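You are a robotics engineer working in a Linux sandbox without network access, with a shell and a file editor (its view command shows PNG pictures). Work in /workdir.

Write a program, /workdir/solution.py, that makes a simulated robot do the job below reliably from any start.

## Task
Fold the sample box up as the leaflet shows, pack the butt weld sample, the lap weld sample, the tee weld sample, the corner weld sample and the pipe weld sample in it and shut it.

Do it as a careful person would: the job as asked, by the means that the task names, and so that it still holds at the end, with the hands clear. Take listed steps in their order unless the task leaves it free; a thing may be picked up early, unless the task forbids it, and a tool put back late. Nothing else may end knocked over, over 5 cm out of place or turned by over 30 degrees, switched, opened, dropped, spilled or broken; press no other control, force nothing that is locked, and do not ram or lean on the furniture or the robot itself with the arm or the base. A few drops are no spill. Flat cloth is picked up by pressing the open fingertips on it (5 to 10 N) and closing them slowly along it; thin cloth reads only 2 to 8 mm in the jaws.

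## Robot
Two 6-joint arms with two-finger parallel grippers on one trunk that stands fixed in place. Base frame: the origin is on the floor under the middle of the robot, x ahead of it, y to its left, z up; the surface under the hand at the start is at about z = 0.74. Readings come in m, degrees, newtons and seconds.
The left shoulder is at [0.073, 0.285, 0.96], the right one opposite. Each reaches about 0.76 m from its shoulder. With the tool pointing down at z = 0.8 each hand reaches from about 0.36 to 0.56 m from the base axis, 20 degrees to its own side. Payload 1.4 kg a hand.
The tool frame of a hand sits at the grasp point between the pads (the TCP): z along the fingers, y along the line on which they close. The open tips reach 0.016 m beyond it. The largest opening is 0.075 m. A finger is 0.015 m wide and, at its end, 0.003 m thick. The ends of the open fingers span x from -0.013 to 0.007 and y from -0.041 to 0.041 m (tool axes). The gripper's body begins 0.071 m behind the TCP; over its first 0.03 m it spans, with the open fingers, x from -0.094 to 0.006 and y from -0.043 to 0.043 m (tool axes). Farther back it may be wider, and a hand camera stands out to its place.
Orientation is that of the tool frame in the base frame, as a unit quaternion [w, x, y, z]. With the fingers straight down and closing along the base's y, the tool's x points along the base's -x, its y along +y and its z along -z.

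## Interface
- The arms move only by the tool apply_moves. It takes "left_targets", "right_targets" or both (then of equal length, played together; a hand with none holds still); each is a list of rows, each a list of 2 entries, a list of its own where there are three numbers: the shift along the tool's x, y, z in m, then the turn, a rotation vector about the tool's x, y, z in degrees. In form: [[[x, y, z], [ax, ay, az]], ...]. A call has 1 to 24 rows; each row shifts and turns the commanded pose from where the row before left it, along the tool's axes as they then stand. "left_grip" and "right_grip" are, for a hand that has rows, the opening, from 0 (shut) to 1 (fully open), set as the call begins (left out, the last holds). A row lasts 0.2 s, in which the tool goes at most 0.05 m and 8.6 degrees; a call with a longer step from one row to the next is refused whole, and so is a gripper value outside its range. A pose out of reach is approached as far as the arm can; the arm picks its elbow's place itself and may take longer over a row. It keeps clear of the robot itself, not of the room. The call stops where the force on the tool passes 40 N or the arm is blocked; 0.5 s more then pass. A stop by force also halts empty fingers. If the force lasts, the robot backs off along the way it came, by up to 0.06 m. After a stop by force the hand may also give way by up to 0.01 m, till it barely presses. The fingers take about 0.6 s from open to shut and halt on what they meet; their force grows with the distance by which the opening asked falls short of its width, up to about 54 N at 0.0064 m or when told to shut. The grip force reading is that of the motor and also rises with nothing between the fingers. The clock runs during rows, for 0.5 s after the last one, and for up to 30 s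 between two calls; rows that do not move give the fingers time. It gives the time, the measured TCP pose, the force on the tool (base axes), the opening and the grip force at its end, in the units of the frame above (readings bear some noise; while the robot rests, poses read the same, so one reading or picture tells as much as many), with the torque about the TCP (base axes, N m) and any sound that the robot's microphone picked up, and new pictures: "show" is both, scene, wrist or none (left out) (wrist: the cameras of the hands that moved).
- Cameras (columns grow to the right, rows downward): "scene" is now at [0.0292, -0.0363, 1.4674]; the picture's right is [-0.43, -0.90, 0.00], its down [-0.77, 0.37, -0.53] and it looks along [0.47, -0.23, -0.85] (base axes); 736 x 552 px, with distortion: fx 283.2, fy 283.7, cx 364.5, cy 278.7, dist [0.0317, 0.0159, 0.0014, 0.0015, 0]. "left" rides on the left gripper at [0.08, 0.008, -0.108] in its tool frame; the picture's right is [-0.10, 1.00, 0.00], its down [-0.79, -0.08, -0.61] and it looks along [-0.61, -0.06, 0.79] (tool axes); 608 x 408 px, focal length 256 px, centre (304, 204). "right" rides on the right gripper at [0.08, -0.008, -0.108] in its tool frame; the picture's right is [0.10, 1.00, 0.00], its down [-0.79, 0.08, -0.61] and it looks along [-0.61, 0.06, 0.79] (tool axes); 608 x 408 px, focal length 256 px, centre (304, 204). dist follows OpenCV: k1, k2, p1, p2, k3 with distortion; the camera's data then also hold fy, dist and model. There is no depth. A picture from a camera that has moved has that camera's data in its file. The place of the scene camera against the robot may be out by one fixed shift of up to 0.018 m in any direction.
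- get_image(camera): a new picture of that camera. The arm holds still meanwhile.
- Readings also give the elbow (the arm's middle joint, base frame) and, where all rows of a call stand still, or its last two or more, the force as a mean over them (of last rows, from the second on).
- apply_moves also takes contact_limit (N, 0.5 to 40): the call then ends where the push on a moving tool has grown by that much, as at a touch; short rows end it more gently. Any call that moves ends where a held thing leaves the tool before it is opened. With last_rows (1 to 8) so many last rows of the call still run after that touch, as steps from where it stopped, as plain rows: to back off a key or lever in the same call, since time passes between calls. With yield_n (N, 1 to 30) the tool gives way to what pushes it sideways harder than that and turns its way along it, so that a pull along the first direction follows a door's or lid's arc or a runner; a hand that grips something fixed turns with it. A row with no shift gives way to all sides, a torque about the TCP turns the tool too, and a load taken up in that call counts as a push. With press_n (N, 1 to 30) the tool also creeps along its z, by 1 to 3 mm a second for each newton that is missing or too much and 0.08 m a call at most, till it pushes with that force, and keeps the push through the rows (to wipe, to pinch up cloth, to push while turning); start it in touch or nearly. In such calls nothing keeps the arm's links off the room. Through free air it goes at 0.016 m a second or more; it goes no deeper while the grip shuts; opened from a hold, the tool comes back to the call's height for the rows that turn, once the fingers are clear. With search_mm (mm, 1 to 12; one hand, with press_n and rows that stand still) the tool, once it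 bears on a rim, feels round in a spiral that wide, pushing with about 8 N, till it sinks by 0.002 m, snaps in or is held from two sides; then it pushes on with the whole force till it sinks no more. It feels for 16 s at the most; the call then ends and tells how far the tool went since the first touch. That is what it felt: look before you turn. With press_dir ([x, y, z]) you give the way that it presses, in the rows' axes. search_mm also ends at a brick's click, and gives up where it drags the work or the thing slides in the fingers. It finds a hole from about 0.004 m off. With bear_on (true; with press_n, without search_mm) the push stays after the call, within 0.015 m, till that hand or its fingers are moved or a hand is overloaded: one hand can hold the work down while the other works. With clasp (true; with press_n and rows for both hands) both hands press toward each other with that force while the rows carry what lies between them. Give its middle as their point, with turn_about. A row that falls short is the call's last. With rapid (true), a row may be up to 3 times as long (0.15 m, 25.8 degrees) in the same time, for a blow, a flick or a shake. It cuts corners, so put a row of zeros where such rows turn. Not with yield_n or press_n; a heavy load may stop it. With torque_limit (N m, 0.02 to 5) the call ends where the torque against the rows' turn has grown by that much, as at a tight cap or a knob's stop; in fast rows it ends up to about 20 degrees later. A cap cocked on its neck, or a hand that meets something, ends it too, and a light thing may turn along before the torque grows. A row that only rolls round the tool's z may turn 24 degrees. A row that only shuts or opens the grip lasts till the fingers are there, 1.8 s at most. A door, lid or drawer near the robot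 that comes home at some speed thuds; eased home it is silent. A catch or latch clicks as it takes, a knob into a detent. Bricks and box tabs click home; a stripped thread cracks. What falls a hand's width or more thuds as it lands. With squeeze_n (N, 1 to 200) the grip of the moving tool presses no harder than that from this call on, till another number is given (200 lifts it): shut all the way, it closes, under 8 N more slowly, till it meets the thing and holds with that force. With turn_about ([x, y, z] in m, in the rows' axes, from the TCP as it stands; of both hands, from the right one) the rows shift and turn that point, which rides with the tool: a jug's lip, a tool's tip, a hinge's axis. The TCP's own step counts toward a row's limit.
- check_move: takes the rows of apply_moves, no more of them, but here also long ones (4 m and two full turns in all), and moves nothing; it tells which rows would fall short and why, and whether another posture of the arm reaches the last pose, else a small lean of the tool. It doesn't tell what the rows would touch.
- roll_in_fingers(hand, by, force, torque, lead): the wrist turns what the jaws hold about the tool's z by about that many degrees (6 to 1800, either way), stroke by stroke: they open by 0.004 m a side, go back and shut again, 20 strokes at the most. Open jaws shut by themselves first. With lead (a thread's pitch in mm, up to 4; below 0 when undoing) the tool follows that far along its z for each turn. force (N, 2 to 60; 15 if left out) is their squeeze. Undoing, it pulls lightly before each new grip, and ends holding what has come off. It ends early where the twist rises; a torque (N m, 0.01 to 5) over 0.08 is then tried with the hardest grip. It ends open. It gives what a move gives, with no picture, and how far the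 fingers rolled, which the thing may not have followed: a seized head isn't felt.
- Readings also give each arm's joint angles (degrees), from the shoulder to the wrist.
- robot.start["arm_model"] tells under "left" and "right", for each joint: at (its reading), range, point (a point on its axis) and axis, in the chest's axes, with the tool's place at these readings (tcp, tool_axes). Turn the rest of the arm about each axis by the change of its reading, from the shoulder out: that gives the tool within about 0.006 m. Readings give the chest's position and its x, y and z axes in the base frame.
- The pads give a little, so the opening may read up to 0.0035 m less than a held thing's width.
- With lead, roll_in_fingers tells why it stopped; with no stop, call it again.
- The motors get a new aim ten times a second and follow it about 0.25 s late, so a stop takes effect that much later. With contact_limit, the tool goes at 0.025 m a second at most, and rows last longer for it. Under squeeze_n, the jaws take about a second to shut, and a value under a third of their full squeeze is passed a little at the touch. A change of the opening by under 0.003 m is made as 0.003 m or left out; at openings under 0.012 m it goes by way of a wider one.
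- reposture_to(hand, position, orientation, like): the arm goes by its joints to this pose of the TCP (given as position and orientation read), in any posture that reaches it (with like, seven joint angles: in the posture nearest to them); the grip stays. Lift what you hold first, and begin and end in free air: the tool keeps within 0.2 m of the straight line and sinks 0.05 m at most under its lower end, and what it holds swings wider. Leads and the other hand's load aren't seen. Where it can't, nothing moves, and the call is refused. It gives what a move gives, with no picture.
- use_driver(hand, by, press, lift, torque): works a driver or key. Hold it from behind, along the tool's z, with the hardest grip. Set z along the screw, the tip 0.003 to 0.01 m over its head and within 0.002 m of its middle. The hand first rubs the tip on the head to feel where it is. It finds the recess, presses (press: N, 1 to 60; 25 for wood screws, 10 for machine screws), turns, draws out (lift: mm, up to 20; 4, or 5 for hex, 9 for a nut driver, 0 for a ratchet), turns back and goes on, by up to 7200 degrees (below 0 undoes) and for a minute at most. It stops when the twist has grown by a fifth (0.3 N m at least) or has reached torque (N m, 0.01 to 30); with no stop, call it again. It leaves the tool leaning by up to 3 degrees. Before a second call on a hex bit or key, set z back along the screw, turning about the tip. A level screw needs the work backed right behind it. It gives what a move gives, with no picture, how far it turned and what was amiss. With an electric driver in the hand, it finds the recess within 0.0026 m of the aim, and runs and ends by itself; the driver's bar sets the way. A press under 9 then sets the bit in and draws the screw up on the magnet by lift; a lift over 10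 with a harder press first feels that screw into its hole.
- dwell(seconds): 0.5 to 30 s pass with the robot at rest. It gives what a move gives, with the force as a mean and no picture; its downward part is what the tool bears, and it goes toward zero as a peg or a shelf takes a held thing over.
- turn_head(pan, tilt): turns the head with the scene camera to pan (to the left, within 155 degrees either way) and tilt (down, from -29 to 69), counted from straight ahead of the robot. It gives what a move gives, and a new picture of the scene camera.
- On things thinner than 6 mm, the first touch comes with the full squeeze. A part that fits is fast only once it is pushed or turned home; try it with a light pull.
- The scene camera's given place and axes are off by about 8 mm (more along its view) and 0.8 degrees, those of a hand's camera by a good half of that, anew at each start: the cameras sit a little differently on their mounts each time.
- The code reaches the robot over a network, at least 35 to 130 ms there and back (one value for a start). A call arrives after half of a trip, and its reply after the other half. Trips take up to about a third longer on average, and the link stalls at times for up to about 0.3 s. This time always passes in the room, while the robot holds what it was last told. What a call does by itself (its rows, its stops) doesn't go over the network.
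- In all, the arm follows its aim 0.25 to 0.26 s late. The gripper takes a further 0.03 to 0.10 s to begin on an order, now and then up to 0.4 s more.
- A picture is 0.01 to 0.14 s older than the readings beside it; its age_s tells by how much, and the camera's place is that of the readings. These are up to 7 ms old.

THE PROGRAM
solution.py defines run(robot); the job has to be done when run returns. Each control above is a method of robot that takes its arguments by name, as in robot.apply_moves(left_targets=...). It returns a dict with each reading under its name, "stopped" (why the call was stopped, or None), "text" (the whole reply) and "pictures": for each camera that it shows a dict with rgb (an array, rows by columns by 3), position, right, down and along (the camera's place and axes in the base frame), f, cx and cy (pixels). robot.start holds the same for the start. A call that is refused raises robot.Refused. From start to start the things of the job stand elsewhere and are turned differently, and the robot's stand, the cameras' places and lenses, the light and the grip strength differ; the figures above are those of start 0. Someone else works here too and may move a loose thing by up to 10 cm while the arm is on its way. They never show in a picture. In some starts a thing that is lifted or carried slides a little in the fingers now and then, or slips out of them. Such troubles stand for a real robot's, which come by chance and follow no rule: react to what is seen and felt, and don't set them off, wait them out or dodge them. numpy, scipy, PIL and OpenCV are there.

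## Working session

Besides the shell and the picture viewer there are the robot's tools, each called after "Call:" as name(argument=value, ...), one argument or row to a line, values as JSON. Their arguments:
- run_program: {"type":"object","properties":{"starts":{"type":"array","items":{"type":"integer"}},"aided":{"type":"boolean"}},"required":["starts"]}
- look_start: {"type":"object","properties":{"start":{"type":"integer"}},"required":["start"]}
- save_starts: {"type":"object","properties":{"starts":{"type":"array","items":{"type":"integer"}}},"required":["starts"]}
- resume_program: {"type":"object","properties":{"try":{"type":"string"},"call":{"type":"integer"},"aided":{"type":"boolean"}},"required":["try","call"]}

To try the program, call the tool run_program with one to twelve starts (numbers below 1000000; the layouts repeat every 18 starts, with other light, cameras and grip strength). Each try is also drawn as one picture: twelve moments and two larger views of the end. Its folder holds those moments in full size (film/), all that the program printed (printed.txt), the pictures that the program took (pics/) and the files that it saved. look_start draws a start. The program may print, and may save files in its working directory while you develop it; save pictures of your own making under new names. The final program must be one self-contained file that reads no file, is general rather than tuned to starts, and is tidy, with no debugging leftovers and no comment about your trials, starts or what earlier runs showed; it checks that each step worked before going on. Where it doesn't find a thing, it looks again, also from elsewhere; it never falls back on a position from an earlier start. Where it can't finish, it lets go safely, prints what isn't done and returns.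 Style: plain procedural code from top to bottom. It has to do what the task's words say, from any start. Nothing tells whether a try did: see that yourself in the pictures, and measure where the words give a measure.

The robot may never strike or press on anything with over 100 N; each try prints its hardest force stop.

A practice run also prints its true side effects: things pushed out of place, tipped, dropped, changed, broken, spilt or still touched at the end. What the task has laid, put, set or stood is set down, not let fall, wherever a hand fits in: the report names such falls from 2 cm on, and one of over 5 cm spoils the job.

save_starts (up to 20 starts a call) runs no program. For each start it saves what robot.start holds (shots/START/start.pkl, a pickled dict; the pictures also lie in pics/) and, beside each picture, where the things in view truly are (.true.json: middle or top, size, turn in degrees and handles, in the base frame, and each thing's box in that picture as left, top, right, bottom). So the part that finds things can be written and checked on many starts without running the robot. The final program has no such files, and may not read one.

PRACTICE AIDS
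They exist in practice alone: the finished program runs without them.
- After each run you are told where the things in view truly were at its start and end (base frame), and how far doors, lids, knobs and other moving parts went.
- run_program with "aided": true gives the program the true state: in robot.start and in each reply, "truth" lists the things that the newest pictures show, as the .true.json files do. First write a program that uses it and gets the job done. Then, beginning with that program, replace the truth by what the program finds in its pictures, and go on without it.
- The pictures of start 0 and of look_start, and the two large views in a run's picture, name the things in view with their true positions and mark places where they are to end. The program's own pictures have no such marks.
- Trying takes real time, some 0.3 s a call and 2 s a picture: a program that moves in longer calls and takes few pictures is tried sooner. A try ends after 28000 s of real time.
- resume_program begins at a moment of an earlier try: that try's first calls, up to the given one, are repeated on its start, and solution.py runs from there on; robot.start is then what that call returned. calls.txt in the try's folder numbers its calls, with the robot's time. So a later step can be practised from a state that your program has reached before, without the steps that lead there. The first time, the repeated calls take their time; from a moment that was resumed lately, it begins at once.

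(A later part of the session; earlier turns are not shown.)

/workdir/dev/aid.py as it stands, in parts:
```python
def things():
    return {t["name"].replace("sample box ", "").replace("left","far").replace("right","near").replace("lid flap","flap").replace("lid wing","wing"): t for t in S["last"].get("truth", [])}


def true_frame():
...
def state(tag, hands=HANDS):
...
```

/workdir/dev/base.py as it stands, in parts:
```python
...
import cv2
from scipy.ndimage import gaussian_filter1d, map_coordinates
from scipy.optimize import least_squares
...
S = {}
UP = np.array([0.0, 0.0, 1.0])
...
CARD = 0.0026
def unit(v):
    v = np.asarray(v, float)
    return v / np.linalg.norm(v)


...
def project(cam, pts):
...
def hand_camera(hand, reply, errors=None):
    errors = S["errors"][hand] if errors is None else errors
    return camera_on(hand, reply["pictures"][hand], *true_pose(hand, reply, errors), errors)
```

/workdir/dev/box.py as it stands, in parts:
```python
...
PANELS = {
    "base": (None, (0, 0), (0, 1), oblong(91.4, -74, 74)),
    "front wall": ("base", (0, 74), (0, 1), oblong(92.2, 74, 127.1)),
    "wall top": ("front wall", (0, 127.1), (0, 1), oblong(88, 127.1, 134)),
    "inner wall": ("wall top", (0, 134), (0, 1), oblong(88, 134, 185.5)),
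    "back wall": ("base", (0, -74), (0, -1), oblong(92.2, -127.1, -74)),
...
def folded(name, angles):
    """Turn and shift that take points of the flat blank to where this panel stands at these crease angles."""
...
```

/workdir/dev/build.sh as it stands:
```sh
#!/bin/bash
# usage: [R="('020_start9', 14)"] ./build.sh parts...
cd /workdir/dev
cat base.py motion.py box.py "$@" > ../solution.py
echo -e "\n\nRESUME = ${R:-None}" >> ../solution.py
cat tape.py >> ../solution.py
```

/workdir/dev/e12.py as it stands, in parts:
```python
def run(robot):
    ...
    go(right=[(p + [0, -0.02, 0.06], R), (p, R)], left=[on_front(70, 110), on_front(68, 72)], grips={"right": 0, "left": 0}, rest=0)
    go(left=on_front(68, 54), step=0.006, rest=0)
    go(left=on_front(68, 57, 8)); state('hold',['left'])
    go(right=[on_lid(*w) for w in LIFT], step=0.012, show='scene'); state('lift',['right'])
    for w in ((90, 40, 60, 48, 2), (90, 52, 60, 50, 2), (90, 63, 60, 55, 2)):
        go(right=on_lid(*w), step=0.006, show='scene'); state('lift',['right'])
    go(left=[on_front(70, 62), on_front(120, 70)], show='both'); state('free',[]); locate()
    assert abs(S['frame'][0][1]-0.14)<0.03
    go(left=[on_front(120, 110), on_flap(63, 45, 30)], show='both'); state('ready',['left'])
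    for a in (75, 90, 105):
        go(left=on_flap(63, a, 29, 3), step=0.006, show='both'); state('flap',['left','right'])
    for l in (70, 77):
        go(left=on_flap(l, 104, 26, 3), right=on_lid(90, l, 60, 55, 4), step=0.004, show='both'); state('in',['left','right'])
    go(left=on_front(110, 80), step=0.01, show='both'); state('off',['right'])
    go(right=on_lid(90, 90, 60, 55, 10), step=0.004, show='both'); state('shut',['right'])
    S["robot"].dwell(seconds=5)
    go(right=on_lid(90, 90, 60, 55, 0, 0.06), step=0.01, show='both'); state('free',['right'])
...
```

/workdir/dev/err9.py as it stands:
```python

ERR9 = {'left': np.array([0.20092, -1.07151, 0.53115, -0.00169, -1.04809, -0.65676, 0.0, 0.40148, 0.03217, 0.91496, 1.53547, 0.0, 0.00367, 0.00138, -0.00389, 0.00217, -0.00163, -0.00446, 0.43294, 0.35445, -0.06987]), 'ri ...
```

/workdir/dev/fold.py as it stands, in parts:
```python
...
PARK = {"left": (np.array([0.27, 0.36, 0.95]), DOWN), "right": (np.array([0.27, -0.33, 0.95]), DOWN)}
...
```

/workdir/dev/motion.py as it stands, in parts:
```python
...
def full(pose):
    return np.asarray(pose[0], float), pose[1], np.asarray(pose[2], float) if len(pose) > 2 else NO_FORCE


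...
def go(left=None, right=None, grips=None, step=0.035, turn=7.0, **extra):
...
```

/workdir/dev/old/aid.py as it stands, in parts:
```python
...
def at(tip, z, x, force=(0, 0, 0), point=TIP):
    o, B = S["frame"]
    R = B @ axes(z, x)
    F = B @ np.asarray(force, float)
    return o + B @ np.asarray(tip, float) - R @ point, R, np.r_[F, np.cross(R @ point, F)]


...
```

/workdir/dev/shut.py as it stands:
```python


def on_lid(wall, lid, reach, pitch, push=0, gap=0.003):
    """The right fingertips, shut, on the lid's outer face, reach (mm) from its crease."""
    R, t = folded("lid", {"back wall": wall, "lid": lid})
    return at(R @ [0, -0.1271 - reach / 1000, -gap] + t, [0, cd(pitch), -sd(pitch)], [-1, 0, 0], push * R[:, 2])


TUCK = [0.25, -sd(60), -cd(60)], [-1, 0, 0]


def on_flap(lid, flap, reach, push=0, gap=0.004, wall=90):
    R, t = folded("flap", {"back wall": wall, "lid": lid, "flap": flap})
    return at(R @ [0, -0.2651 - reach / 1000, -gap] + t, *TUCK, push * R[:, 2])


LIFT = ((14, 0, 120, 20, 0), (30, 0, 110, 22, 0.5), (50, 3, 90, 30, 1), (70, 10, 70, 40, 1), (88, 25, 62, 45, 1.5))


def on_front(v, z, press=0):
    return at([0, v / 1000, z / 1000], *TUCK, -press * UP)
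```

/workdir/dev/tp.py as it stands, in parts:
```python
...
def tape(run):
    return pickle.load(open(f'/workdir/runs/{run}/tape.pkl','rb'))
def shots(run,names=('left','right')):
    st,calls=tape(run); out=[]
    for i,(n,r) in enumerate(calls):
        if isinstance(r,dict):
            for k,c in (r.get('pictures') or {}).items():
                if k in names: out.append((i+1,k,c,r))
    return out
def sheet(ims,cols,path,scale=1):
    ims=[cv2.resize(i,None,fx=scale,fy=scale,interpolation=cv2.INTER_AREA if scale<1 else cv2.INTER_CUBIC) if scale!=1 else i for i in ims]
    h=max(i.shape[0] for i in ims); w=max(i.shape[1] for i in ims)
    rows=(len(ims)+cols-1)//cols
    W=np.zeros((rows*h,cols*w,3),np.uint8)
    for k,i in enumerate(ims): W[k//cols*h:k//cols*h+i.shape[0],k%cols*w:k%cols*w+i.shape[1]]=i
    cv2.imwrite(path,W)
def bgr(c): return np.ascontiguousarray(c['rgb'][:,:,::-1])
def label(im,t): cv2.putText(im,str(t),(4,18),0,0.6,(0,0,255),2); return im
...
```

View /workdir/v/a.png

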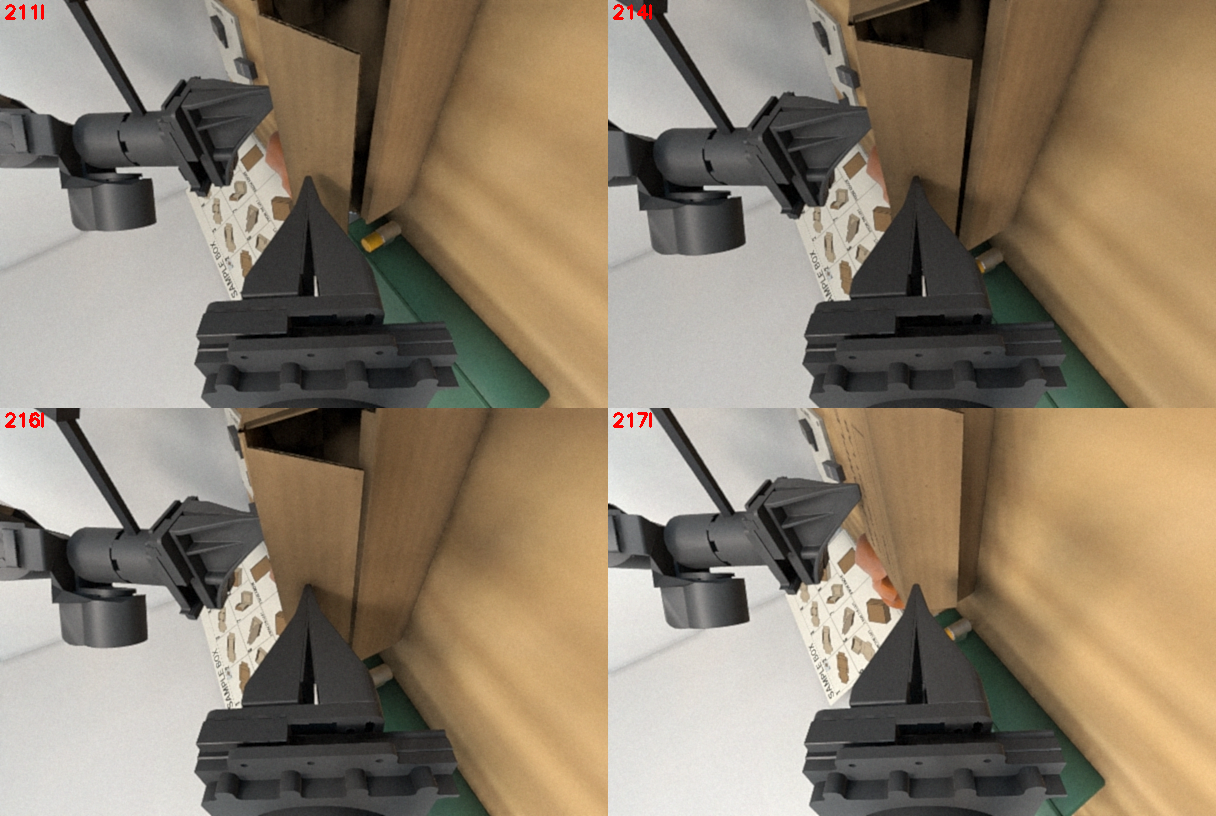

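```bash
cd /workdir/dev; python3 - <<'E'
s=open('e12.py').read()
i=s.index("    go(left=[on_front(120, 110), on_flap")
s=s[:i]+'''    go(right=on_lid(90, 70, 60, 55, 2), left=[on_front(120, 85), on_front(95, 83)], show='both'); state('ready',['left'])
    for v, z, f in ((78, 77, 2), (67, 70, 3), (56, 67, 4)):
        go(left=at([0, v / 1000, z / 1000], *TUCK, [0, -f, 0]), step=0.004, show='both'); state('flap',['left','right'])
    go(left=at([0, 0.057, 0.06], *TUCK, [0, -4, -1]), right=on_lid(90, 79, 60, 55, 6), step=0.003, show='both'); state('in',['left','right'])
    go(left=on_front(110, 75), step=0.01, show='both'); state('off',['right'])
    go(right=on_lid(90, 90, 60, 55, 12), step=0.004, show='both'); state('shut',['right'])
    S["robot"].dwell(seconds=5)
    go(right=on_lid(90, 90, 60, 55, 0, 0.06), step=0.01, show='both'); state('free',['right'])
    S["last"] = S["robot"].dwell(seconds=10)
    go(right=PARK["right"], left=PARK["left"], show='both'); state('end',[])
'''
open('e12.py','w').write(s)
E
R="('047_start9',210)" ./build.sh aid.py err9.py fold.py lid.py shut.py e12.py
```

```text
(no output)
```

Call:
resume_program(
  try="047_start9",
  call=210,
  aided=true,
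)

```text
start 9: the program ran to its end; ended at 522 s after 11 calls; force stops 0; side effects: none; picture: runs/048_start9/film.png
truly, at the start (base frame, m): sample box middle [0.332, 0.153, 0.741], turned 178.0 degrees; butt weld sample middle [0.486, -0.196, 0.754], turned 4.0 degrees; sample box inside top [0.331, 0.151, 0.743], turned 178.0 degrees; lap weld sample middle [0.457, -0.309, 0.758], turned 74.0 degrees; tee weld sample middle [0.312, -0.214, 0.752], turned -38.0 degrees; corner weld sample middle [0.583, -0.265, 0.762], turned -3.0 degrees; pipe weld sample middle [0.293, -0.288, 0.752], turned 67.0 degrees; sample box lid flap middle [0.319, -0.134, 0.741], turned to 0.0 degrees (shut 90.0, open 0.0); sample box right back ear middle [0.209, 0.058, 0.741], turned to 0.0 degrees (shut 90.0, open 0.0); sample box back wall middle [0.327, 0.052, 0.741], turned to -0.0 degrees (shut 90.0, open 0.0); sample box right lid wing middle [0.216, -0.042, 0.741], turned to 0.0 degrees (shut 90.0, open 0.0); sample box right side middle [0.214, 0.158, 0.741], turned to -0.0 degrees (shut 90.0, open 0.0); sample box lid middle [0.323, -0.043, 0.741], turned to 0.0 degrees (shut 90.0, open 0.0); sample box left back ear middle [0.445, 0.048, 0.741], turned to 0.0 degrees (shut 90.0, open 0.0); sample box left lid wing middle [0.43, -0.051, 0.741], turned to 0.0 degrees (shut 90.0, open 0.0); sample box right front ear middle [0.218, 0.258, 0.741], turned to -0.0 degrees (shut 90.0, open 0.0)
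truly, at the end (base frame, m): butt weld sample middle [0.486, -0.196, 0.754], turned 4.0 degrees; lap weld sample middle [0.457, -0.309, 0.758], turned 74.0 degrees; tee weld sample middle [0.31, -0.221, 0.752], turned -28.0 degrees; corner weld sample middle [0.583, -0.265, 0.762], turned -3.0 degrees; pipe weld sample middle [0.293, -0.288, 0.752], turned 67.0 degrees; sample box wall top middle [0.355, 0.192, 0.795], turned to 80.7 degrees (shut 90.0, open 0.0); sample box front wall middle [0.355, 0.195, 0.768], turned to 89.5 degrees (shut 90.0, open 0.0); sample box inner wall middle [0.356, 0.188, 0.769], turned to 98.5 degrees (shut 90.0, open 0.0); stop pin middle [0.45, 0.534, 0.774], turned -90.0 degrees; sample box right side middle [0.269, 0.115, 0.768], turned to 89.7 degrees (shut 90.0, open 0.0); sample box lid middle [0.361, 0.114, 0.791], turned to 95.0 degrees (shut 90.0, open 0.0); sample box right lid wing middle [0.273, 0.11, 0.771], turned to 88.1 degrees (shut 90.0, open 0.0); locking pin middle [0.488, 0.225, 0.769], turned 0.0 degrees; stop pin middle [0.45, 0.59, 0.774], turned -90.0 degrees; sample box left side middle [0.452, 0.127, 0.768], turned to 89.8 degrees (shut 90.0, open 0.0); clamp nut middle [0.52, 0.532, 0.762], turned -90.0 degrees
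truly, parts that move: sample box lid flap turns from 90 (shut) to 0 (open) degrees: 0 at the start, 0 to 93.6 on the way, 84.8 at the end; sample box right back ear turns from 90 (shut) to 0 (open) degrees: 0 at the start, 0 to 90.1 on the way, 89.4 at the end; sample box back wall turns from 90 (shut) to 0 (open) degrees: -0 at the start, -0 to 90.5 on the way, 87.8 at the end; sample box right lid wing turns from 90 (shut) to 0 (open) degrees: 0 at the start, 0 to 88.1 on the way, 88.1 at the end; sample box right side turns from 90 (shut) to 0 (open) degrees: -0 at the start, -0 to 89.9 on the way, 89.7 at the end; sample box lid turns from 90 (shut) to 0 (open) degrees: 0 at the start, -0.9 to 95 on the way, 95 at the end; sample box left back ear turns from 90 (shut) to 0 (open) degrees: 0 at the start, 0 to 90.1 on the way, 90 at the end; sample box left lid wing turns from 90 (shut) to 0 (open) degrees: 0 at the start, 0 to 87.1 on the way, 87.1 at the end
ilt=0 | backW=90  Fbe=90  flap=60  frontW=90  innerW=99  lid=64  Nbe=90  Nwing=88  top=80
[ready] #211 t=488.5 box=[360 141 741] yaw=4 tilt=0 | backW=90  Fside=89  flap=60  frontW=90  innerW=99  lid=69  Nbe=90  Nside=90  Nwing=88  top=80
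      l tip=[-1.5 91.6 80.9] aim=[ 0. 95. 83.] rot=[ 0.1  0.6 -0.2] F=[ 0.1  0.9 -0.5] w=0.0 m=27
[flap] #212 t=490.5 box=[360 141 741] yaw=4 tilt=0 | backW=90  flap=80  frontW=90  innerW=99  lid=69  Nbe=90  Nside=90  Nwing=88  top=80
      l tip=[-1.6 74.  77.2] aim=[-0. 78. 77.] rot=[-0.4  1.1  0.2] F=[ 0.2  2.2 -0.3] w=0.0 m=27
      r tip=[ -1.2 -20.6  74.2] aim=[  0. -19.  79.] rot=[-1.2 -0.3 -0. ] F=[-1.9 -2.2  1.9] w=0.0 m=59
[flap] #213 t=492.3 box=[360 140 741] yaw=4 tilt=0 | backW=90  flap=87  frontW=90  innerW=99  lid=72  Nbe=90  Nside=90  Nwing=88  top=80
      l tip=[ 6.1 68.2 73.2] aim=[ 0. 67. 70.] rot=[-0.6 -0.6  0.8] F=[-0.5  7.1  2.6] w=0.0 m=28
      r tip=[ -1.3 -21.   73.2] aim=[  0. -19.  79.] rot=[-1.3 -0.3 -0.1] F=[-2.2 -4.9  3.4] w=0.0 m=59
[flap] #214 t=494.0 box=[362 126 741] yaw=4 tilt=0 | backW=86  flap=94  frontW=90  innerW=98  lid=80  Nbe=89  Nside=90  Nwing=88  top=81
      l tip=[-3.7 49.  68.6] aim=[ 0. 56. 67.] rot=[-1.5  1.1 -0.3] F=[0.1 2.8 1.2] w=0.0 m=28
      r tip=[  0.4 -22.3  72.5] aim=[  0. -19.  79.] rot=[-1.5 -0.3 -0.3] F=[-1.5 -2.   1.5] w=0.0 m=59
[in] #215 t=495.8 box=[363 124 741] yaw=4 tilt=0 | backW=88  Fside=90  frontW=90  innerW=98  lid=94  Nfe=90  Nside=90  Nwing=88  top=81
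      l tip=[-7.4 50.1 57. ] aim=[ 0. 57. 60.] rot=[-1.   1.5 -0.8] F=[-0.4 -1.   1.7] w=0.0 m=28
      r tip=[  0.1 -19.6  53.5] aim=[ -0. -16.  70.] rot=[-2.  -0.9 -0.3] F=[ 0.7 -0.2  3.9] w=0.0 m=60
[off] #216 t=498.0 box=[363 124 741] yaw=4 tilt=0 | backW=88  Fside=90  frontW=90  innerW=98  lid=94  Nfe=90  Nside=90  Nwing=88  top=81
      r tip=[  0.  -19.5  53.4] aim=[ -0. -16.  70.] rot=[-2.  -0.9 -0.3] F=[ 0.4 -0.9  4.5] w=0.0 m=60
[shut] #217 t=499.6 box=[363 124 741] yaw=4 tilt=0 | backW=88  Fside=90  frontW=90  innerW=98  lid=95  Nfe=90  Nside=90  Nwing=88  top=81
      r tip=[ -0.  -21.1  50.3] aim=[  0. -14.  59.] rot=[-2.5 -0.8 -0.2] F=[-0.8 -2.  14.2] w=0.0 m=60
[free] #219 t=507.6 box=[360 121 741] yaw=4 tilt=0 | backW=88  Fside=90  flap=85  frontW=90  innerW=98  lid=95  Nside=90  Nwing=88  top=81
      r tip=[  2.3 -14.6 108.6] aim=[  0. -14. 116.] rot=[-1.2 -0.8 -0.3] F=[-0.1  0.4 -1.3] w=0.0 m=52
[end] #221 t=522.0 Fside=90  frontW=90  innerW=98  lid=95  Nside=90  Nwing=88  top=81
```

```bash
cd /workdir/dev; python3 tp.py 048_start9; python3 - <<'E'
from tp import *
st,calls=tape('048_start9')
print(st['pictures']['scene'].keys()); print(st['pictures']['left'].keys()); print(calls[3][1].keys())
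E
ls -la --time-style=full-iso ../runs/04[0-8]*/printed.txt | awk '{print $7,$9}'
```

```text
1s 2s 8s 10s 10l 16s 18s 18l 24s 26s 31s 31l 37s 39s 39l 45s 47s 47l 53s 57s 57l 62s 67s 67r 74s 74l 75s 75l 79s 79l 82s 82l 83s 83l 87s 87l 90s 90l 91s 91l 95s 95l 98s 98l 99s 99l 103s 103l 107s 108s 108l 110s 112s 112l 115s 116s 118s 118l 119s 119l 120s 120l 121s 121l 122s 122l 123s 123l 124s 124l 125s 125l 126s 126l 127s 127l 128s 128l 129s 129l 130s 130l 131s 131l 132s 132l 133s 133l 135s 136r 143s 143l 144s 144l 146s 146l 147r 151s 151l 152s 152l 153s 153l 155s 155l 156s 156l 159s 159l 160s 160l 161s 161l 163s 163l 164s 164l 167s 168s 168l 170s 172s 174s 174r 175s 175r 176s 176r 180s 180r 182s 184s 184r 185s 185r 186s 186r 190s 190r 192s 192r 193s 193r 194s 194r 198s 198r 199s 201s 206s 207s 208s 209s 210s 210l 211s 211r 211l 212s 212l 213s 213l 214s 214l 215s 215r 215l 216s 216l 217s 217r 219s 219r 221s 221r 221l
dict_keys(['position', 'right', 'down', 'along', 'f', 'cx', 'cy', 'fy', 'dist', 'model', 'age_s', 'rgb'])
dict_keys(['position', 'right', 'down', 'along', 'f', 'cx', 'cy', 'age_s', 'rgb'])
dict_keys(['stopped', 'text', 'time_s', 'left_position', 'left_orientation', 'left_wrist_force', 'left_mean force', 'left_torque', 'left_width', 'left_finger_force', 'left_joint angles', 'left_elbow', 'right_position', 'right_orientation', 'right_wrist_force', 'right_mean force', 'right_torque', 'right_width', 'right_finger_force', 'right_joint angles', 'right_elbow', "left joints allow a turn about the tool's z of", 'chest position', 'chest axes', 'head pan, tilt', 'truth', 'pictures'])
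20:25:43.463689039 ../runs/040_start9/printed.txt
20:27:23.095692680 ../runs/041_start9/printed.txt
20:30:02.863698520 ../runs/042_start9/printed.txt
20:41:20.199723276 ../runs/043_start9/printed.txt
20:47:24.607736595 ../runs/044_start9/printed.txt
20:50:49.551744085 ../runs/045_start9/printed.txt
20:53:13.523749347 ../runs/046_start9/printed.txt
20:56:56.699757504 ../runs/047_start9/printed.txt
20:59:59.007764167 ../runs/048_start9/printed.txt
```

```bash
cd /workdir/dev; python3 tp.py 048_start9 10l 31l 57l 67r 79l 103l 112l 133l 164l; cp ../v/a.png ../v/b.png; python3 tp.py 048_start9 2s 67s 112s 199s; python3 - <<'E'
from tp import *
ims=[]
for i,k,c,r in shots('048_start9',('scene',)):
    if i in (2,31,112,135,199,221): ims.append(label(cv2.resize(bgr(c)[190:370,230:470],None,fx=2.4,fy=2.4,interpolation=cv2.INTER_CUBIC),i))
sheet(ims,3,'/workdir/v/a.png')
E
```

```text
(no output)
```

View /workdir/v/b.png

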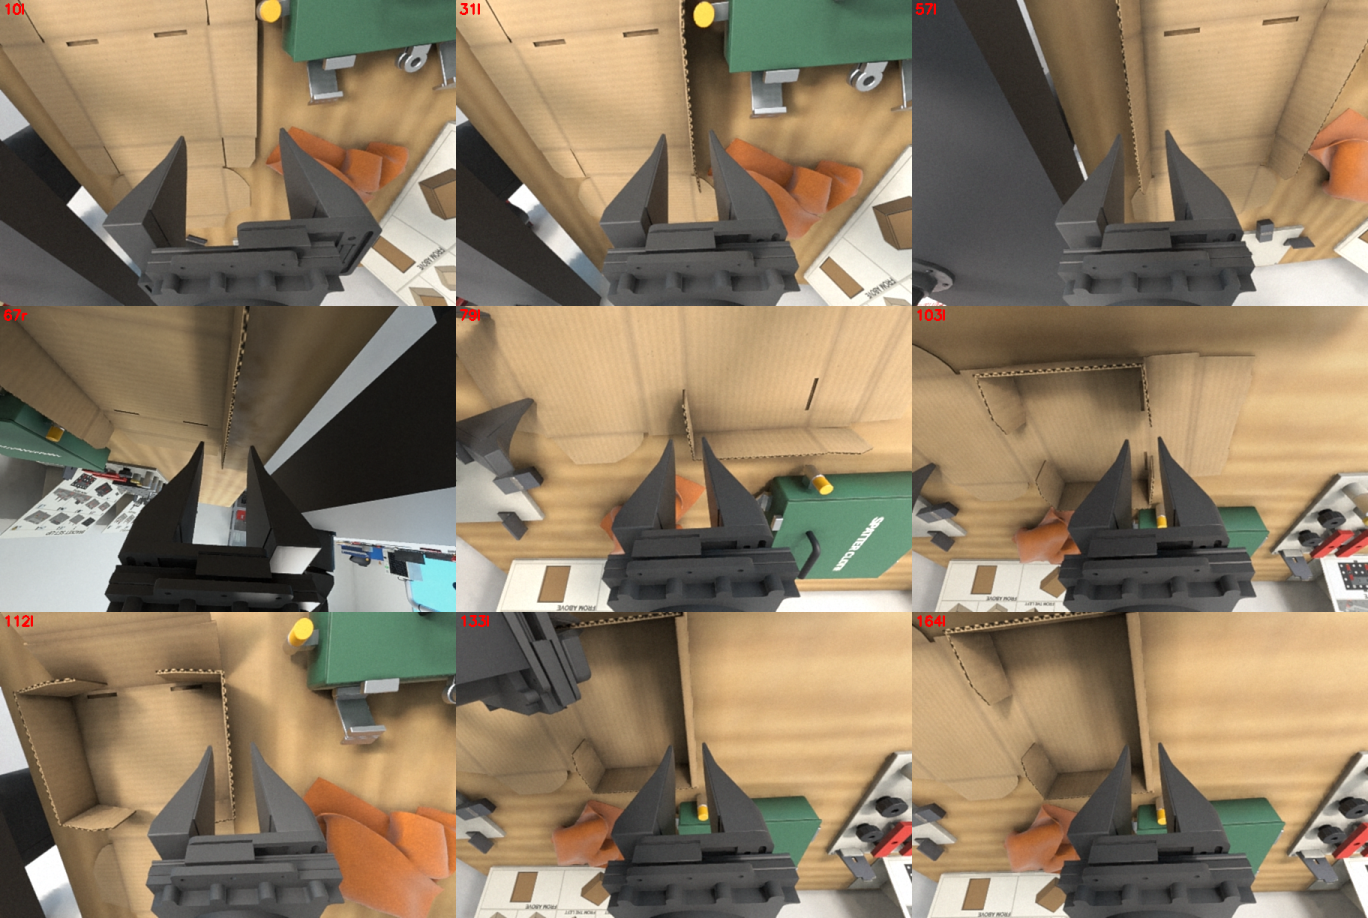

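View /workdir/v/a.png

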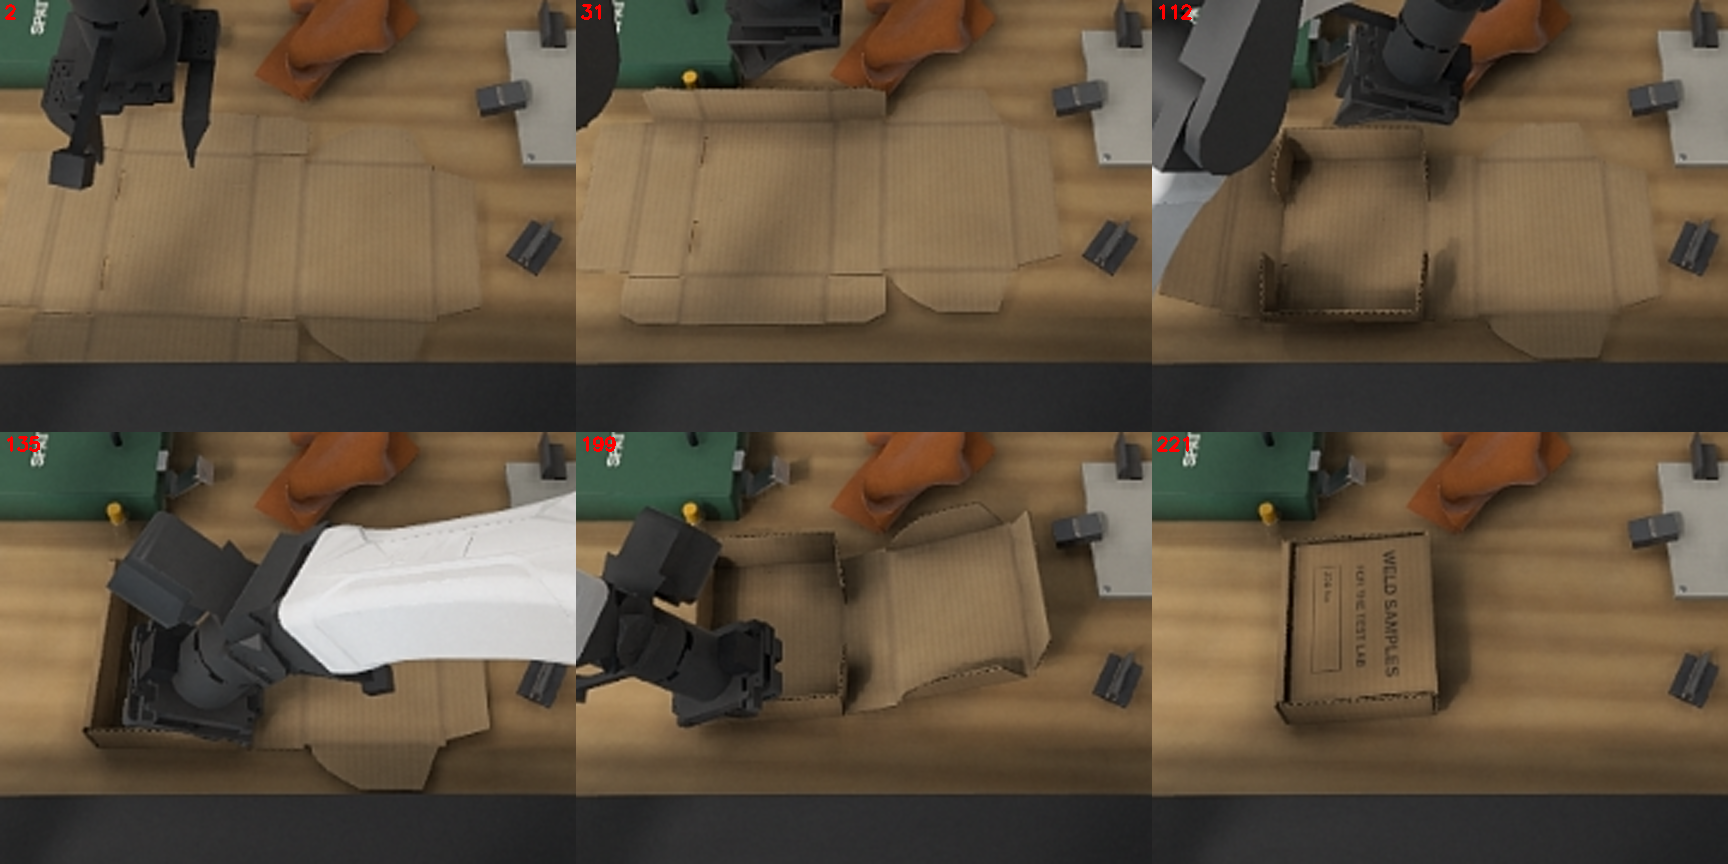

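```bash
cd /workdir/dev; cat > see.py <<'E'


# The cut edges of each panel on the flat blank (mm), with the card to their left.
CUTS = {
    "front wall": [[(92.2, 76), (92.2, 126)], [(-92.2, 126), (-92.2, 76)]],
    "back wall": [[(92.2, -126), (92.2, -76)], [(-92.2, -76), (-92.2, -126)]],
    "inner wall": [[(88, 137), (88, 181)], [(-88, 181), (-88, 137)], [(30, 183), (-30, 183)], [(65, 185.2), (36, 185.2)], [(-36, 185.2), (-65, 185.2)]],
    "flap": [[(-82, -269), (-70, -309.3), (70, -309.3), (82, -269)]]}
for name, (parent, point, out, corners) in PANELS.items():
    if name.startswith(("far", "near")):
        line = corners[1:3] if "side" in name else corners + corners[:1] if "ear" in name[4:] else corners
        line = line[1:] if "ear" in name[4:] else line
        CUTS[name] = [line if cv2.contourArea(np.float32(corners), True) > 0 else line[::-1]]
SLOTS = [[(35, 66.4), (66, 66.4)], [(-35, 66.4), (-66, 66.4)]]
CUT, FOLD, SLOT, RIM, BAND = range(5)


def list_marks():
    """Points every 6 mm along all cuts, creases and slots: their panel, place, way across the line, and kind."""
    lines = [(name, line, CUT) for name in CUTS for line in CUTS[name]] + [("base", line, SLOT) for line in SLOTS]
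    for name, (parent, point, out, corners) in PANELS.items():
        if parent:
            lines.append((name, [c for c in corners if abs(np.dot(np.subtract(c, point), out)) < 0.1], FOLD))
    marks = []
    for name, line, kind in lines:
        line = np.column_stack([np.array(line) / 1000, np.full(len(line), CARD / 2)])
        for a, b in zip(line, line[1:]):
            n = max(1, int(np.linalg.norm(b - a) / 0.006))
            marks += [(list(PANELS).index(name), a + (b - a) * s, np.cross(unit(b - a), UP), kind) for s in (np.arange(n) + 0.5) / n]
    return [np.array(column) for column in zip(*marks)]


MARK_PANEL, MARK_POINT, MARK_ACROSS, MARK_KIND = list_marks()
PARENT = np.array([list(PANELS).index(parent or "base") for parent, *_ in PANELS.values()])


def stance(frame, angles):
    """Turn and shift of every panel in the base frame."""
    R, t = (np.array(column) for column in zip(*(folded(name, angles) for name in PANELS)))
    return frame[1] @ R, frame[0] + t @ frame[1].T


def placed(panels, panel, points):
    return np.einsum("nij,nj->ni", panels[0][panel], points) + panels[1][panel]


def marks_in_view(eye, frame, angles):
    """The marks that no panel hides from the eye: panel, place on the flat blank, way along, look, and width (m)."""
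    R, t = panels = stance(frame, angles)
    P = placed(panels, MARK_PANEL, MARK_POINT)
    sight = eye - P
    e = sight / np.linalg.norm(sight, axis=1)[:, None]
    across, face, parent_face = np.einsum("nij,nj->ni", R[MARK_PANEL], MARK_ACROSS), R[MARK_PANEL, :, 2], R[PARENT[MARK_PANEL], :, 2]
    inner, facing = (face * e).sum(1), (across * e).sum(1)
    bend = np.array([angles.get(name, 0) for name in PANELS])[MARK_PANEL]
    look = np.select([(MARK_KIND == CUT) & (facing < 0.2), (MARK_KIND == FOLD) & (abs(bend) < 25)], [RIM, BAND], MARK_KIND)
    seen = np.where((look == BAND) | (look == SLOT), inner > 0.25, True)
    seen &= (look != BAND) | ~np.isin(MARK_PANEL, [list(PANELS).index(n) for n in ("wall top", "inner wall")])
    for k, (_, _, _, corners) in enumerate(PANELS.values()):
        start, way = (P - t[k]) @ R[k], sight @ R[k]
        s = (CARD / 2 - start[:, 2]) / np.where(abs(way[:, 2]) < 1e-9, 1e-9, way[:, 2])
        hit, corners = 1000 * (start + s[:, None] * way)[:, None, :2], np.array(corners, float)
        sides = np.roll(corners, -1, 0) - corners
        turns = sides[:, 0] * (hit - corners)[..., 1] - sides[:, 1] * (hit - corners)[..., 0]
        seen &= ~(((turns > 0).all(1) | (turns < 0).all(1)) & (s > 0.004) & (s < 1))
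    lift = np.where(look == CUT, 0, np.sign(inner))[:, None] * face + (look == FOLD)[:, None] * np.sign((parent_face * e).sum(1))[:, None] * parent_face
    points = MARK_POINT + np.einsum("nji,nj->ni", R[MARK_PANEL], lift) * CARD / 2
    width = np.choose(look, [CARD * facing, 0, 0.003 * abs(inner), 0, 0.005 * np.sqrt(1 - np.minimum(facing ** 2, 1))])
    return MARK_PANEL[seen], points[seen], np.cross(UP, MARK_ACROSS)[seen], look[seen], width[seen]


def prepare(picture):
    """Add the picture's log brightness, and a mask of what is neither card nor wood."""
    if "log" not in picture:
        rgb = picture["rgb"].astype(np.float32)
        warmth = cv2.GaussianBlur((rgb[..., 0] - rgb[..., 2]) / (rgb.sum(2) + 1), (0, 0), 1)
        cold = (warmth < 0.5 * np.percentile(warmth, 80)).astype(np.uint8)
        picture["log"] = np.log(rgb.mean(2) + 8)
        picture["hidden"] = cv2.dilate(cv2.morphologyEx(cold, cv2.MORPH_OPEN, np.ones((7, 7))), np.ones((5, 5))).astype(np.float32)
    return picture


def likeness(look, slope, curve):
    """How much a slope and a curvature of the log brightness resemble a mark of this look; below zero where they don't."""
    dark, edge = np.maximum(curve, 0), abs(slope)
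    return np.select([look == CUT, look == SLOT, look == BAND, look == RIM],
                     [2 * np.tanh(dark / 0.1) - 0.5, 2 * np.tanh(dark / 0.1) - 0.5, np.tanh(curve / 0.02) - 0.2, np.tanh((edge / 0.03) ** 2) - 0.3],
                     0.5 * np.tanh((edge / 0.03) ** 2) - 0.2)


def scan_marks(cam, frame, angles, reach, only=None):
    """Rate the picture across each visible mark, up to reach (m) to either side."""
    panel, points, along, look, width = marks_in_view(cam["position"], frame, angles)
    panels = stance(frame, angles)
    P = placed(panels, panel, points)
    depth = (P - cam["position"]) @ cam["along"]
    pixels = project(cam, P)
    tangent = project(cam, placed(panels, panel, points + 0.0016 * along)) - pixels
    length, scale = np.linalg.norm(tangent, axis=1), cam["f"] / np.maximum(depth, 0.01)
    keep = (depth > 0.05) & (pixels > 0).all(1) & (pixels < cam["log"].shape[::-1]).all(1) & (length > 0.0005 * scale)
    if only is not None:
        keep &= np.isin(panel, [list(PANELS).index(name) for name in only])
    panel, points, look, width, pixels, tangent, length, scale = (a[keep] for a in (panel, points, look, width, pixels, tangent, length, scale))
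    normals = tangent[:, ::-1] * [1, -1] / length[:, None]
    step = np.maximum(0.4, 0.25 * width * scale)
    n = int(min(np.max(reach * scale / step, initial=0), 120)) + 8
    grid = pixels[:, None, None] + (normals * step[:, None])[:, None, None] * np.arange(-n, n + 1)[:, None, None] + tangent[:, None, None] * np.arange(-2, 3)[:, None]
    profile = map_coordinates(cam["log"], [grid[..., 1], grid[..., 0]], order=1, mode="nearest").mean(2)
    hidden = map_coordinates(cam["hidden"], [grid[..., 2, 1], grid[..., 2, 0]], order=0, cval=1)
    rating = likeness(look[:, None], 2 * gaussian_filter1d(profile, 2, axis=1, order=1), 4 * gaussian_filter1d(profile - profile[:, n:n + 1], 2, axis=1, order=2))
    rating[gaussian_filter1d(hidden, 2, axis=1) > 0.1] = 0
    return dict(panel=panel, points=points, look=look, pixels=pixels, normals=normals, step=step, scale=scale, rating=rating,
                offsets=np.arange(-n, n + 1) * step[:, None], clear=hidden[:, n] == 0)


def best_matches(scan, reach):
    """For each mark the best place within about reach (m): panel, point, pixel, the pixel's normal and a weight."""
    rating, window = scan["rating"], np.maximum(reach * scan["scale"], 1.2)[:, None]
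    best = (rating * np.exp(-0.5 * (scan["offsets"] / window) ** 2) * (abs(scan["offsets"]) < 1.5 * window)).argmax(1).clip(1, rating.shape[1] - 2)
    rows = np.arange(len(best))
    before, peak, after = (rating[rows, best + k] for k in (-1, 0, 1))
    offset = scan["offsets"][rows, best] + scan["step"] * np.clip(0.5 * (before - after) / np.minimum(before - 2 * peak + after, -1e-6), -1, 1)
    good = (peak > 0.15) & scan["clear"]
    return [a[good] for a in (scan["panel"], scan["points"], scan["pixels"] + scan["normals"] * offset[:, None], scan["normals"], peak)]


def misses(cam, panels, match):
    return ((project(cam, placed(panels, match[0], match[1])) - match[2]) * match[3]).sum(1)


def softened(cam, panels, match, scale=1):
    miss = misses(cam, panels, match) / scale
    return np.sqrt(match[4]) * np.sign(miss) * np.sqrt(np.log1p(miss ** 2))


def nudged(frame, x):
    """The frame shifted by x[:3] (m) and turned by x[3:6] (deg)."""
    return frame[0] + x[:3], cv2.Rodrigues(np.radians(x[3:6]))[0] @ frame[1]


def slide_to_fit(cam, frame, angles, shift, turn, only=None):
    """Try all shifts and turns on the table up to these, and give the frame that suits the picture best."""
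    scan = scan_marks(cam, frame, angles, 1.4 * shift + 0.002 * turn, only)
    P = placed(stance(frame, angles), scan["panel"], scan["points"])
    moves = [[0.001, 0, 0], [0, 0.001, 0], np.cross(UP, P - frame[0]) * np.radians(1)]
    rates = np.array([((project(cam, P + move) - scan["pixels"]) * scan["normals"]).sum(1) / scan["step"] for move in moves], np.float32)
    rating = gaussian_filter1d(maximum_filter1d(scan["rating"], 5, axis=1), 1.5, axis=1)
    rating = np.pad(rating, [(0, 0), (1, 1)]).astype(np.float32)
    shifts, turns = np.arange(-1000 * shift, 1000 * shift + 0.1, 1.5), np.arange(-turn, turn + 0.1, 1)
    trials = np.stack(np.meshgrid(shifts, shifts, turns), -1).reshape(-1, 3).astype(np.float32)
    scores = np.concatenate([rating[np.arange(len(P)), np.clip(np.rint(part @ rates).astype(int) + rating.shape[1] // 2, 0, rating.shape[1] - 1)].sum(1)
                             for part in np.array_split(trials, 20)])
    x, y, yaw = trials[np.argmax(scores - 3 * ((trials / [1000 * shift, 1000 * shift, turn]) ** 2).sum(1))]
    return nudged(frame, np.array([x / 1000, y / 1000, 0, 0, 0, yaw]))


def carried_by(name):
    """The panel and all that hang on it."""
    return [name] + [n for child in PANELS if PANELS[child][0] == name for n in carried_by(child)]


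def swing_to_fit(cam, frame, angles, name, low, high):
    """The angle of this crease that suits the picture best."""
    def score(angle):
        scan = scan_marks(cam, frame, {**angles, name: angle}, 0.003, carried_by(name))
        near = np.exp(-0.5 * (scan["offsets"] / np.maximum(0.0025 * scan["scale"], 1.2)[:, None]) ** 2)
        return ((scan["rating"] + 0.5) * near - 0.5).max(1, initial=-0.5)[scan["clear"]].sum() if len(near) else 0
    return max(np.arange(low, high + 0.1, 2.5), key=score)


def refine(cam, frame, angles, spread, free, reaches):
    """Fit the frame and the free angles to the marks. Gives both, the spread of all that was fitted, and the last match."""
    spread = np.r_[spread, np.full(len(free), 6.0)]
    x = np.zeros(len(spread))

    def state(x):
        return nudged(frame, x), {**angles, **{name: angles.get(name, 0) + d for name, d in zip(free, x[6:])}}

    for reach in reaches:
        match = best_matches(scan_marks(cam, *state(x), 1.5 * reach), reach)
        fit = least_squares(lambda y: np.r_[softened(cam, stance(*state(y)), match, max(1, 300 * reach)), y / spread], x, x_scale=spread, ftol=1e-3)
        x = fit.x
    return *state(x), np.sqrt(np.diag(np.linalg.inv(fit.jac.T @ fit.jac))), match


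def agreement(cam, frame, angles, only=None):
    """The sum of the ratings right on the marks, and their mean."""
    scan = scan_marks(cam, frame, angles, 0.002, only)
    rating = np.where(abs(scan["offsets"]) <= np.maximum(0.001 * scan["scale"], 0.9)[:, None], scan["rating"], -1).max(1, initial=-1)[scan["clear"]]
    return rating.sum(), rating.sum() / (len(rating) + 5)
E
sed -i 's/from scipy.ndimage import gaussian_filter1d, map_coordinates/from scipy.ndimage import gaussian_filter1d, map_coordinates, maximum_filter1d/' base.py
cat > v.py <<'E'
from tp import *
for f in ('motion.py','box.py','see.py','err9.py','aid.py'): exec(open(f).read())
def truth_states(run):
    st,calls=tape(run); ang={}; out={}
    fr=None
    for i,(n,r) in enumerate(calls):
        if isinstance(r,dict) and r.get('pictures'):
            S['last']=r; T=things()
            ang.update({n:t['now'] for n,t in T.items() if n in PANELS and 'now' in t})
            if 'sample box' in T: fr=true_frame(); tilt=T['sample box']['tilt']
            out[i+1]=(r,fr,dict(ang),'sample box' in T and tilt<2,set(T))
    return out
COL={0:(0,0,255),1:(255,0,255),2:(255,0,0),3:(0,255,0),4:(255,255,0)}
def draw(cam,frame,angles,k=1.5,tag=''):
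    im=cv2.resize(bgr(cam),None,fx=k,fy=k,interpolation=cv2.INTER_CUBIC)
    im[cv2.resize(cam['hidden'],im.shape[1::-1])>0.5]//=2
    sc=scan_marks(cam,frame,angles,0.002)
    for p,l,c in zip(sc['pixels'],sc['look'],sc['clear']):
        if c: cv2.circle(im,tuple(np.int32(((p+0.5)*k-0.5)*16)),20,COL[l],-1,cv2.LINE_AA,4)
    return label(im,tag)
def camera(r,k):
    c=prepare(r['pictures'][k])
    return c if k=='scene' else hand_camera(k,r)
E
cat > t8.py <<'E'
from v import *
import time
S['errors']=ERR9
TS=truth_states('048_start9'); rng=np.random.default_rng(0)
ims=[]
for i,k,free in ((10,'left',['far side']),(18,'left',['far side']),(31,'left',['far side']),(39,'left',['near side']),(47,'left',['near side']),(57,'left',['near side']),(67,'right',['near side']),(79,'left',['far back ear']),(87,'left',['near back ear']),(95,'left',['far front ear']),(103,'left',['near front ear']),(112,'left',['front wall']),(133,'left',['inner wall']),(164,'left',['inner wall']),(174,'right',['back wall']),(180,'right',['far wing']),(184,'right',['back wall']),(190,'right',['near wing']),(198,'right',['flap']),(210,'left',['lid']),(2,'scene',[]),(31,'scene',['far side']),(112,'scene',['front wall']),(199,'scene',['back wall']),(221,'scene',['lid'])):
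    r,fr,ang,ok,seen=TS[i]; cam=camera(r,k); t0=time.time(); out=[]
    for rep in range(3):
        f0=nudged(fr,np.r_[rng.uniform(-.01,.01,2),0,0,0,rng.uniform(-4,4)]) ; a=dict(ang)
        for n in free: a[n]=ang.get(n,0)+rng.uniform(-20,20)
        rest=[p for p in PANELS if not any(p in carried_by(n) for n in free)]
        f=slide_to_fit(cam,f0,a,0.021,6,rest)
        for n in free: a[n]=swing_to_fit(cam,f,a,n,a[n]-35,a[n]+35)
        f,a,sp,m=refine(cam,f,a,[.005,.005,.002,.7,.7,2],free,(0.003,0.002,0.0012))
        d=1000*(f[0]-fr[0]); w=np.degrees(Rot.from_matrix(f[1]@fr[1].T).as_rotvec())
        out.append(f"{d[0]:5.1f}{d[1]:5.1f}{d[2]:5.1f}{w[2]:5.1f} "+''.join(f"a{a[n]-ang.get(n,0):5.1f}" for n in free)+' q%3.0f/%.2f'%agreement(cam,f,a))
    print(f'{i:3}{k[0]}',' |'.join(out),np.round(np.r_[1000*sp[:2],sp[5:]],1),round((time.time()-t0)/3,1))
    if (i,k) in ((18,'left'),(57,'left'),(103,'left'),(180,'right')): ims.append(draw(cam,f,a,1.3,i))
sheet(ims,2,'/workdir/v/a.png')
E
python3 t8.py
```

```text
 10l  -0.4  1.5 -0.0  0.4 a  2.4 q246/0.61 | -0.4  1.6 -0.1  0.4 a  3.4 q247/0.61 | -0.4  1.6 -0.1  0.4 a  3.4 q247/0.61 [0.1 0.2 0.1 1.3] 0.4
 18l   0.7  1.9  0.8 -0.5 a -2.4 q248/0.62 |  0.7  1.9  0.9 -0.5 a -2.1 q249/0.62 |  0.7  1.9  0.8 -0.5 a -2.4 q248/0.62 [0.2 0.2 0.1 0.7] 0.4
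 31l   0.9  0.9  1.3  0.0 a -3.5 q240/0.65 |  0.9  0.9  1.3  0.0 a -3.4 q240/0.65 |  0.9  0.9  1.3  0.0 a -3.5 q240/0.66 [0.2 0.2 0.1 0.3] 0.4
 39l   0.9  2.0 -0.5 -0.1 a  7.0 q218/0.62 |  0.9  2.0 -0.6 -0.1 a  6.5 q218/0.62 |  0.9  2.0 -0.5 -0.1 a  7.2 q218/0.62 [0.2 0.1 0.1 1.1] 0.3
 47l   0.8  2.7 -0.3 -0.6 a  2.7 q214/0.62 |  0.6  2.8 -0.3 -0.6 a  3.1 q214/0.62 |  0.8  2.7 -0.4 -0.6 a  2.7 q214/0.62 [0.2 0.2 0.1 0.7] 0.3
 57l   0.7  1.7 -1.0 -0.5 a -0.3 q187/0.50 |  0.7  1.7 -1.0 -0.5 a -0.3 q187/0.50 |  0.7  1.7 -1.0 -0.5 a -0.3 q187/0.50 [0.2 0.1 0.1 0.4] 0.3
 67r   1.8 -1.7  0.2  0.1 a  0.3 q119/0.50 |  1.8 -1.7  0.3  0.1 a  0.3 q119/0.50 |  1.4 -2.0  0.6  0.1 a  0.7 q119/0.50 [0.2 0.5 0.1 0.4] 0.3
 79l   2.5  2.0  1.3  0.1 a -1.4 q143/0.51 |  2.5  2.0  1.3  0.1 a -1.4 q144/0.51 |  2.5  2.0  1.3  0.1 a -1.4 q143/0.51 [0.2 0.2 0.1 0.3] 0.3
 87l   1.1  0.6 -0.2 -0.0 a -0.6 q194/0.45 |  1.1  0.5 -0.2  0.0 a -0.3 q193/0.45 |  1.2  0.6 -0.2 -0.1 a -0.8 q193/0.45 [0.1 0.1 0.  0.3] 0.3
 95l   1.1  1.0  1.4  0.6 a  6.2 q143/0.53 |  1.1  0.9  1.4  0.6 a  6.1 q143/0.53 |  1.0  1.0  1.4  0.6 a  6.2 q144/0.53 [0.2 0.2 0.1 0.4] 0.3
103l   1.1  1.3 -0.6 -0.6 a  1.0 q200/0.48 |  1.0  1.3 -0.6 -0.6 a  0.6 q199/0.48 |  1.2  1.2 -0.7 -0.6 a  0.8 q199/0.48 [0.2 0.2 0.1 0.3] 0.3
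112l   3.0 -1.4  0.8 -1.4 a 10.0 q152/0.45 |  2.6 -2.0  0.1 -1.6 a  3.7 q150/0.45 |  2.4 -2.5 -0.2 -1.4 a  3.0 q148/0.44 [0.2 0.1 0.1 0.6] 0.3
133l   0.2  0.8 -0.6  0.5 a  0.0 q116/0.40 |  0.3  1.3 -0.5  0.4 a -1.9 q132/0.42 |  1.0  0.8 -0.7  0.3 a  0.9 q117/0.40 [0.2 0.2 0.1 5.6] 0.3
164l   1.8  0.8 -0.6  0.6 a  0.3 q162/0.45 |  1.7  1.1 -0.4  0.5 a -2.7 q180/0.47 |  1.8  1.0 -0.5  0.5 a -2.9 q180/0.47 [0.1 0.2 0.1 0.3] 0.3
174r   2.8  1.8 -0.8 -1.7 a -0.2 q 22/0.46 | -8.0 -4.1 -0.5  2.5 a -0.5 q 24/0.52 |  3.0  7.2 -0.4  3.1 a -1.5 q 13/0.21 [3.8 3.3 1.3 0.8] 0.3
180r   1.0 -2.9 -0.8  0.5 a  0.8 q107/0.48 |  1.7 -5.4 -0.3  0.3 a  0.6 q108/0.48 |  0.1 -3.3 -0.8  0.8 a  0.6 q105/0.49 [0.4 1.3 0.1 1. ] 0.3
184r   2.3-10.4  0.1  2.4 a-25.8 q 27/0.18 | -9.8  4.7 -0.3  4.2 a -0.5 q 11/0.29 |  5.1 -9.1 -0.1  4.5 a-39.4 q 34/0.25 [0.7 1.4 0.4 0.6] 0.4
190r  -0.2 -9.3  0.5  1.1 a -4.7 q 43/0.54 |  2.1 -3.6 -1.2 -0.3 a  2.8 q 51/0.51 |  0.9 -3.1 -0.7 -1.0 a  0.8 q 50/0.59 [0.8 1.7 0.2 0.8] 0.4
198r  -0.7 -1.3 -2.6 -0.2 a -0.8 q187/0.60 | -0.9 -1.2 -2.5 -0.1 a -0.9 q187/0.60 | -0.9 -1.3 -2.3 -0.1 a -0.7 q186/0.60 [0.4 0.4 0.1 0.4] 0.4
210l  -5.5  1.1 -0.4  2.3 a  0.9 q 89/0.45 |  1.5 -0.2 -0.3 -1.6 a  1.2 q 96/0.45 | -2.5  2.5  0.1 -0.3 a  0.2 q104/0.48 [0.4 0.7 0.1 0.1] 0.3
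  2s   9.1 -1.3  2.7 -0.6  q244/0.50 |  9.1 -1.3  2.7 -0.5  q244/0.50 |  9.1 -1.3  2.7 -0.5  q244/0.50 [0.5 0.3 0.1] 0.2
 31s   9.6 -1.1  3.1  0.1 a -3.5 q340/0.63 |  9.6 -1.1  3.1  0.1 a -3.4 q340/0.63 |  9.6 -1.1  3.1  0.1 a -3.5 q340/0.63 [0.5 0.3 0.1 0.9] 0.3
112s  13.2 -2.4  0.6 -0.8 a-37.5 q241/0.50 | 13.3 -2.5  0.1 -0.8 a-34.4 q239/0.50 | 11.5 -2.6 -0.3 -0.3 a  4.6 q233/0.49 [0.6 0.2 0.2 2.7] 0.3
199s  11.3 -2.6  2.6 -0.0 a -0.9 q202/0.45 | 11.5 -2.8  2.2  0.3 a -0.7 q204/0.45 | 12.0 -2.5  1.9 -0.4 a -1.2 q196/0.44 [0.9 0.3 0.2 0.7] 0.3
221s  12.1 -5.3 -0.3 -0.2 a-25.8 q100/0.39 | 11.8 -4.1  0.3 -0.3 a-20.7 q120/0.43 | 14.0 -1.8 -1.2 -1.7 a-18.1 q114/0.40 [1.  0.6 0.3 1.3] 0.3
```

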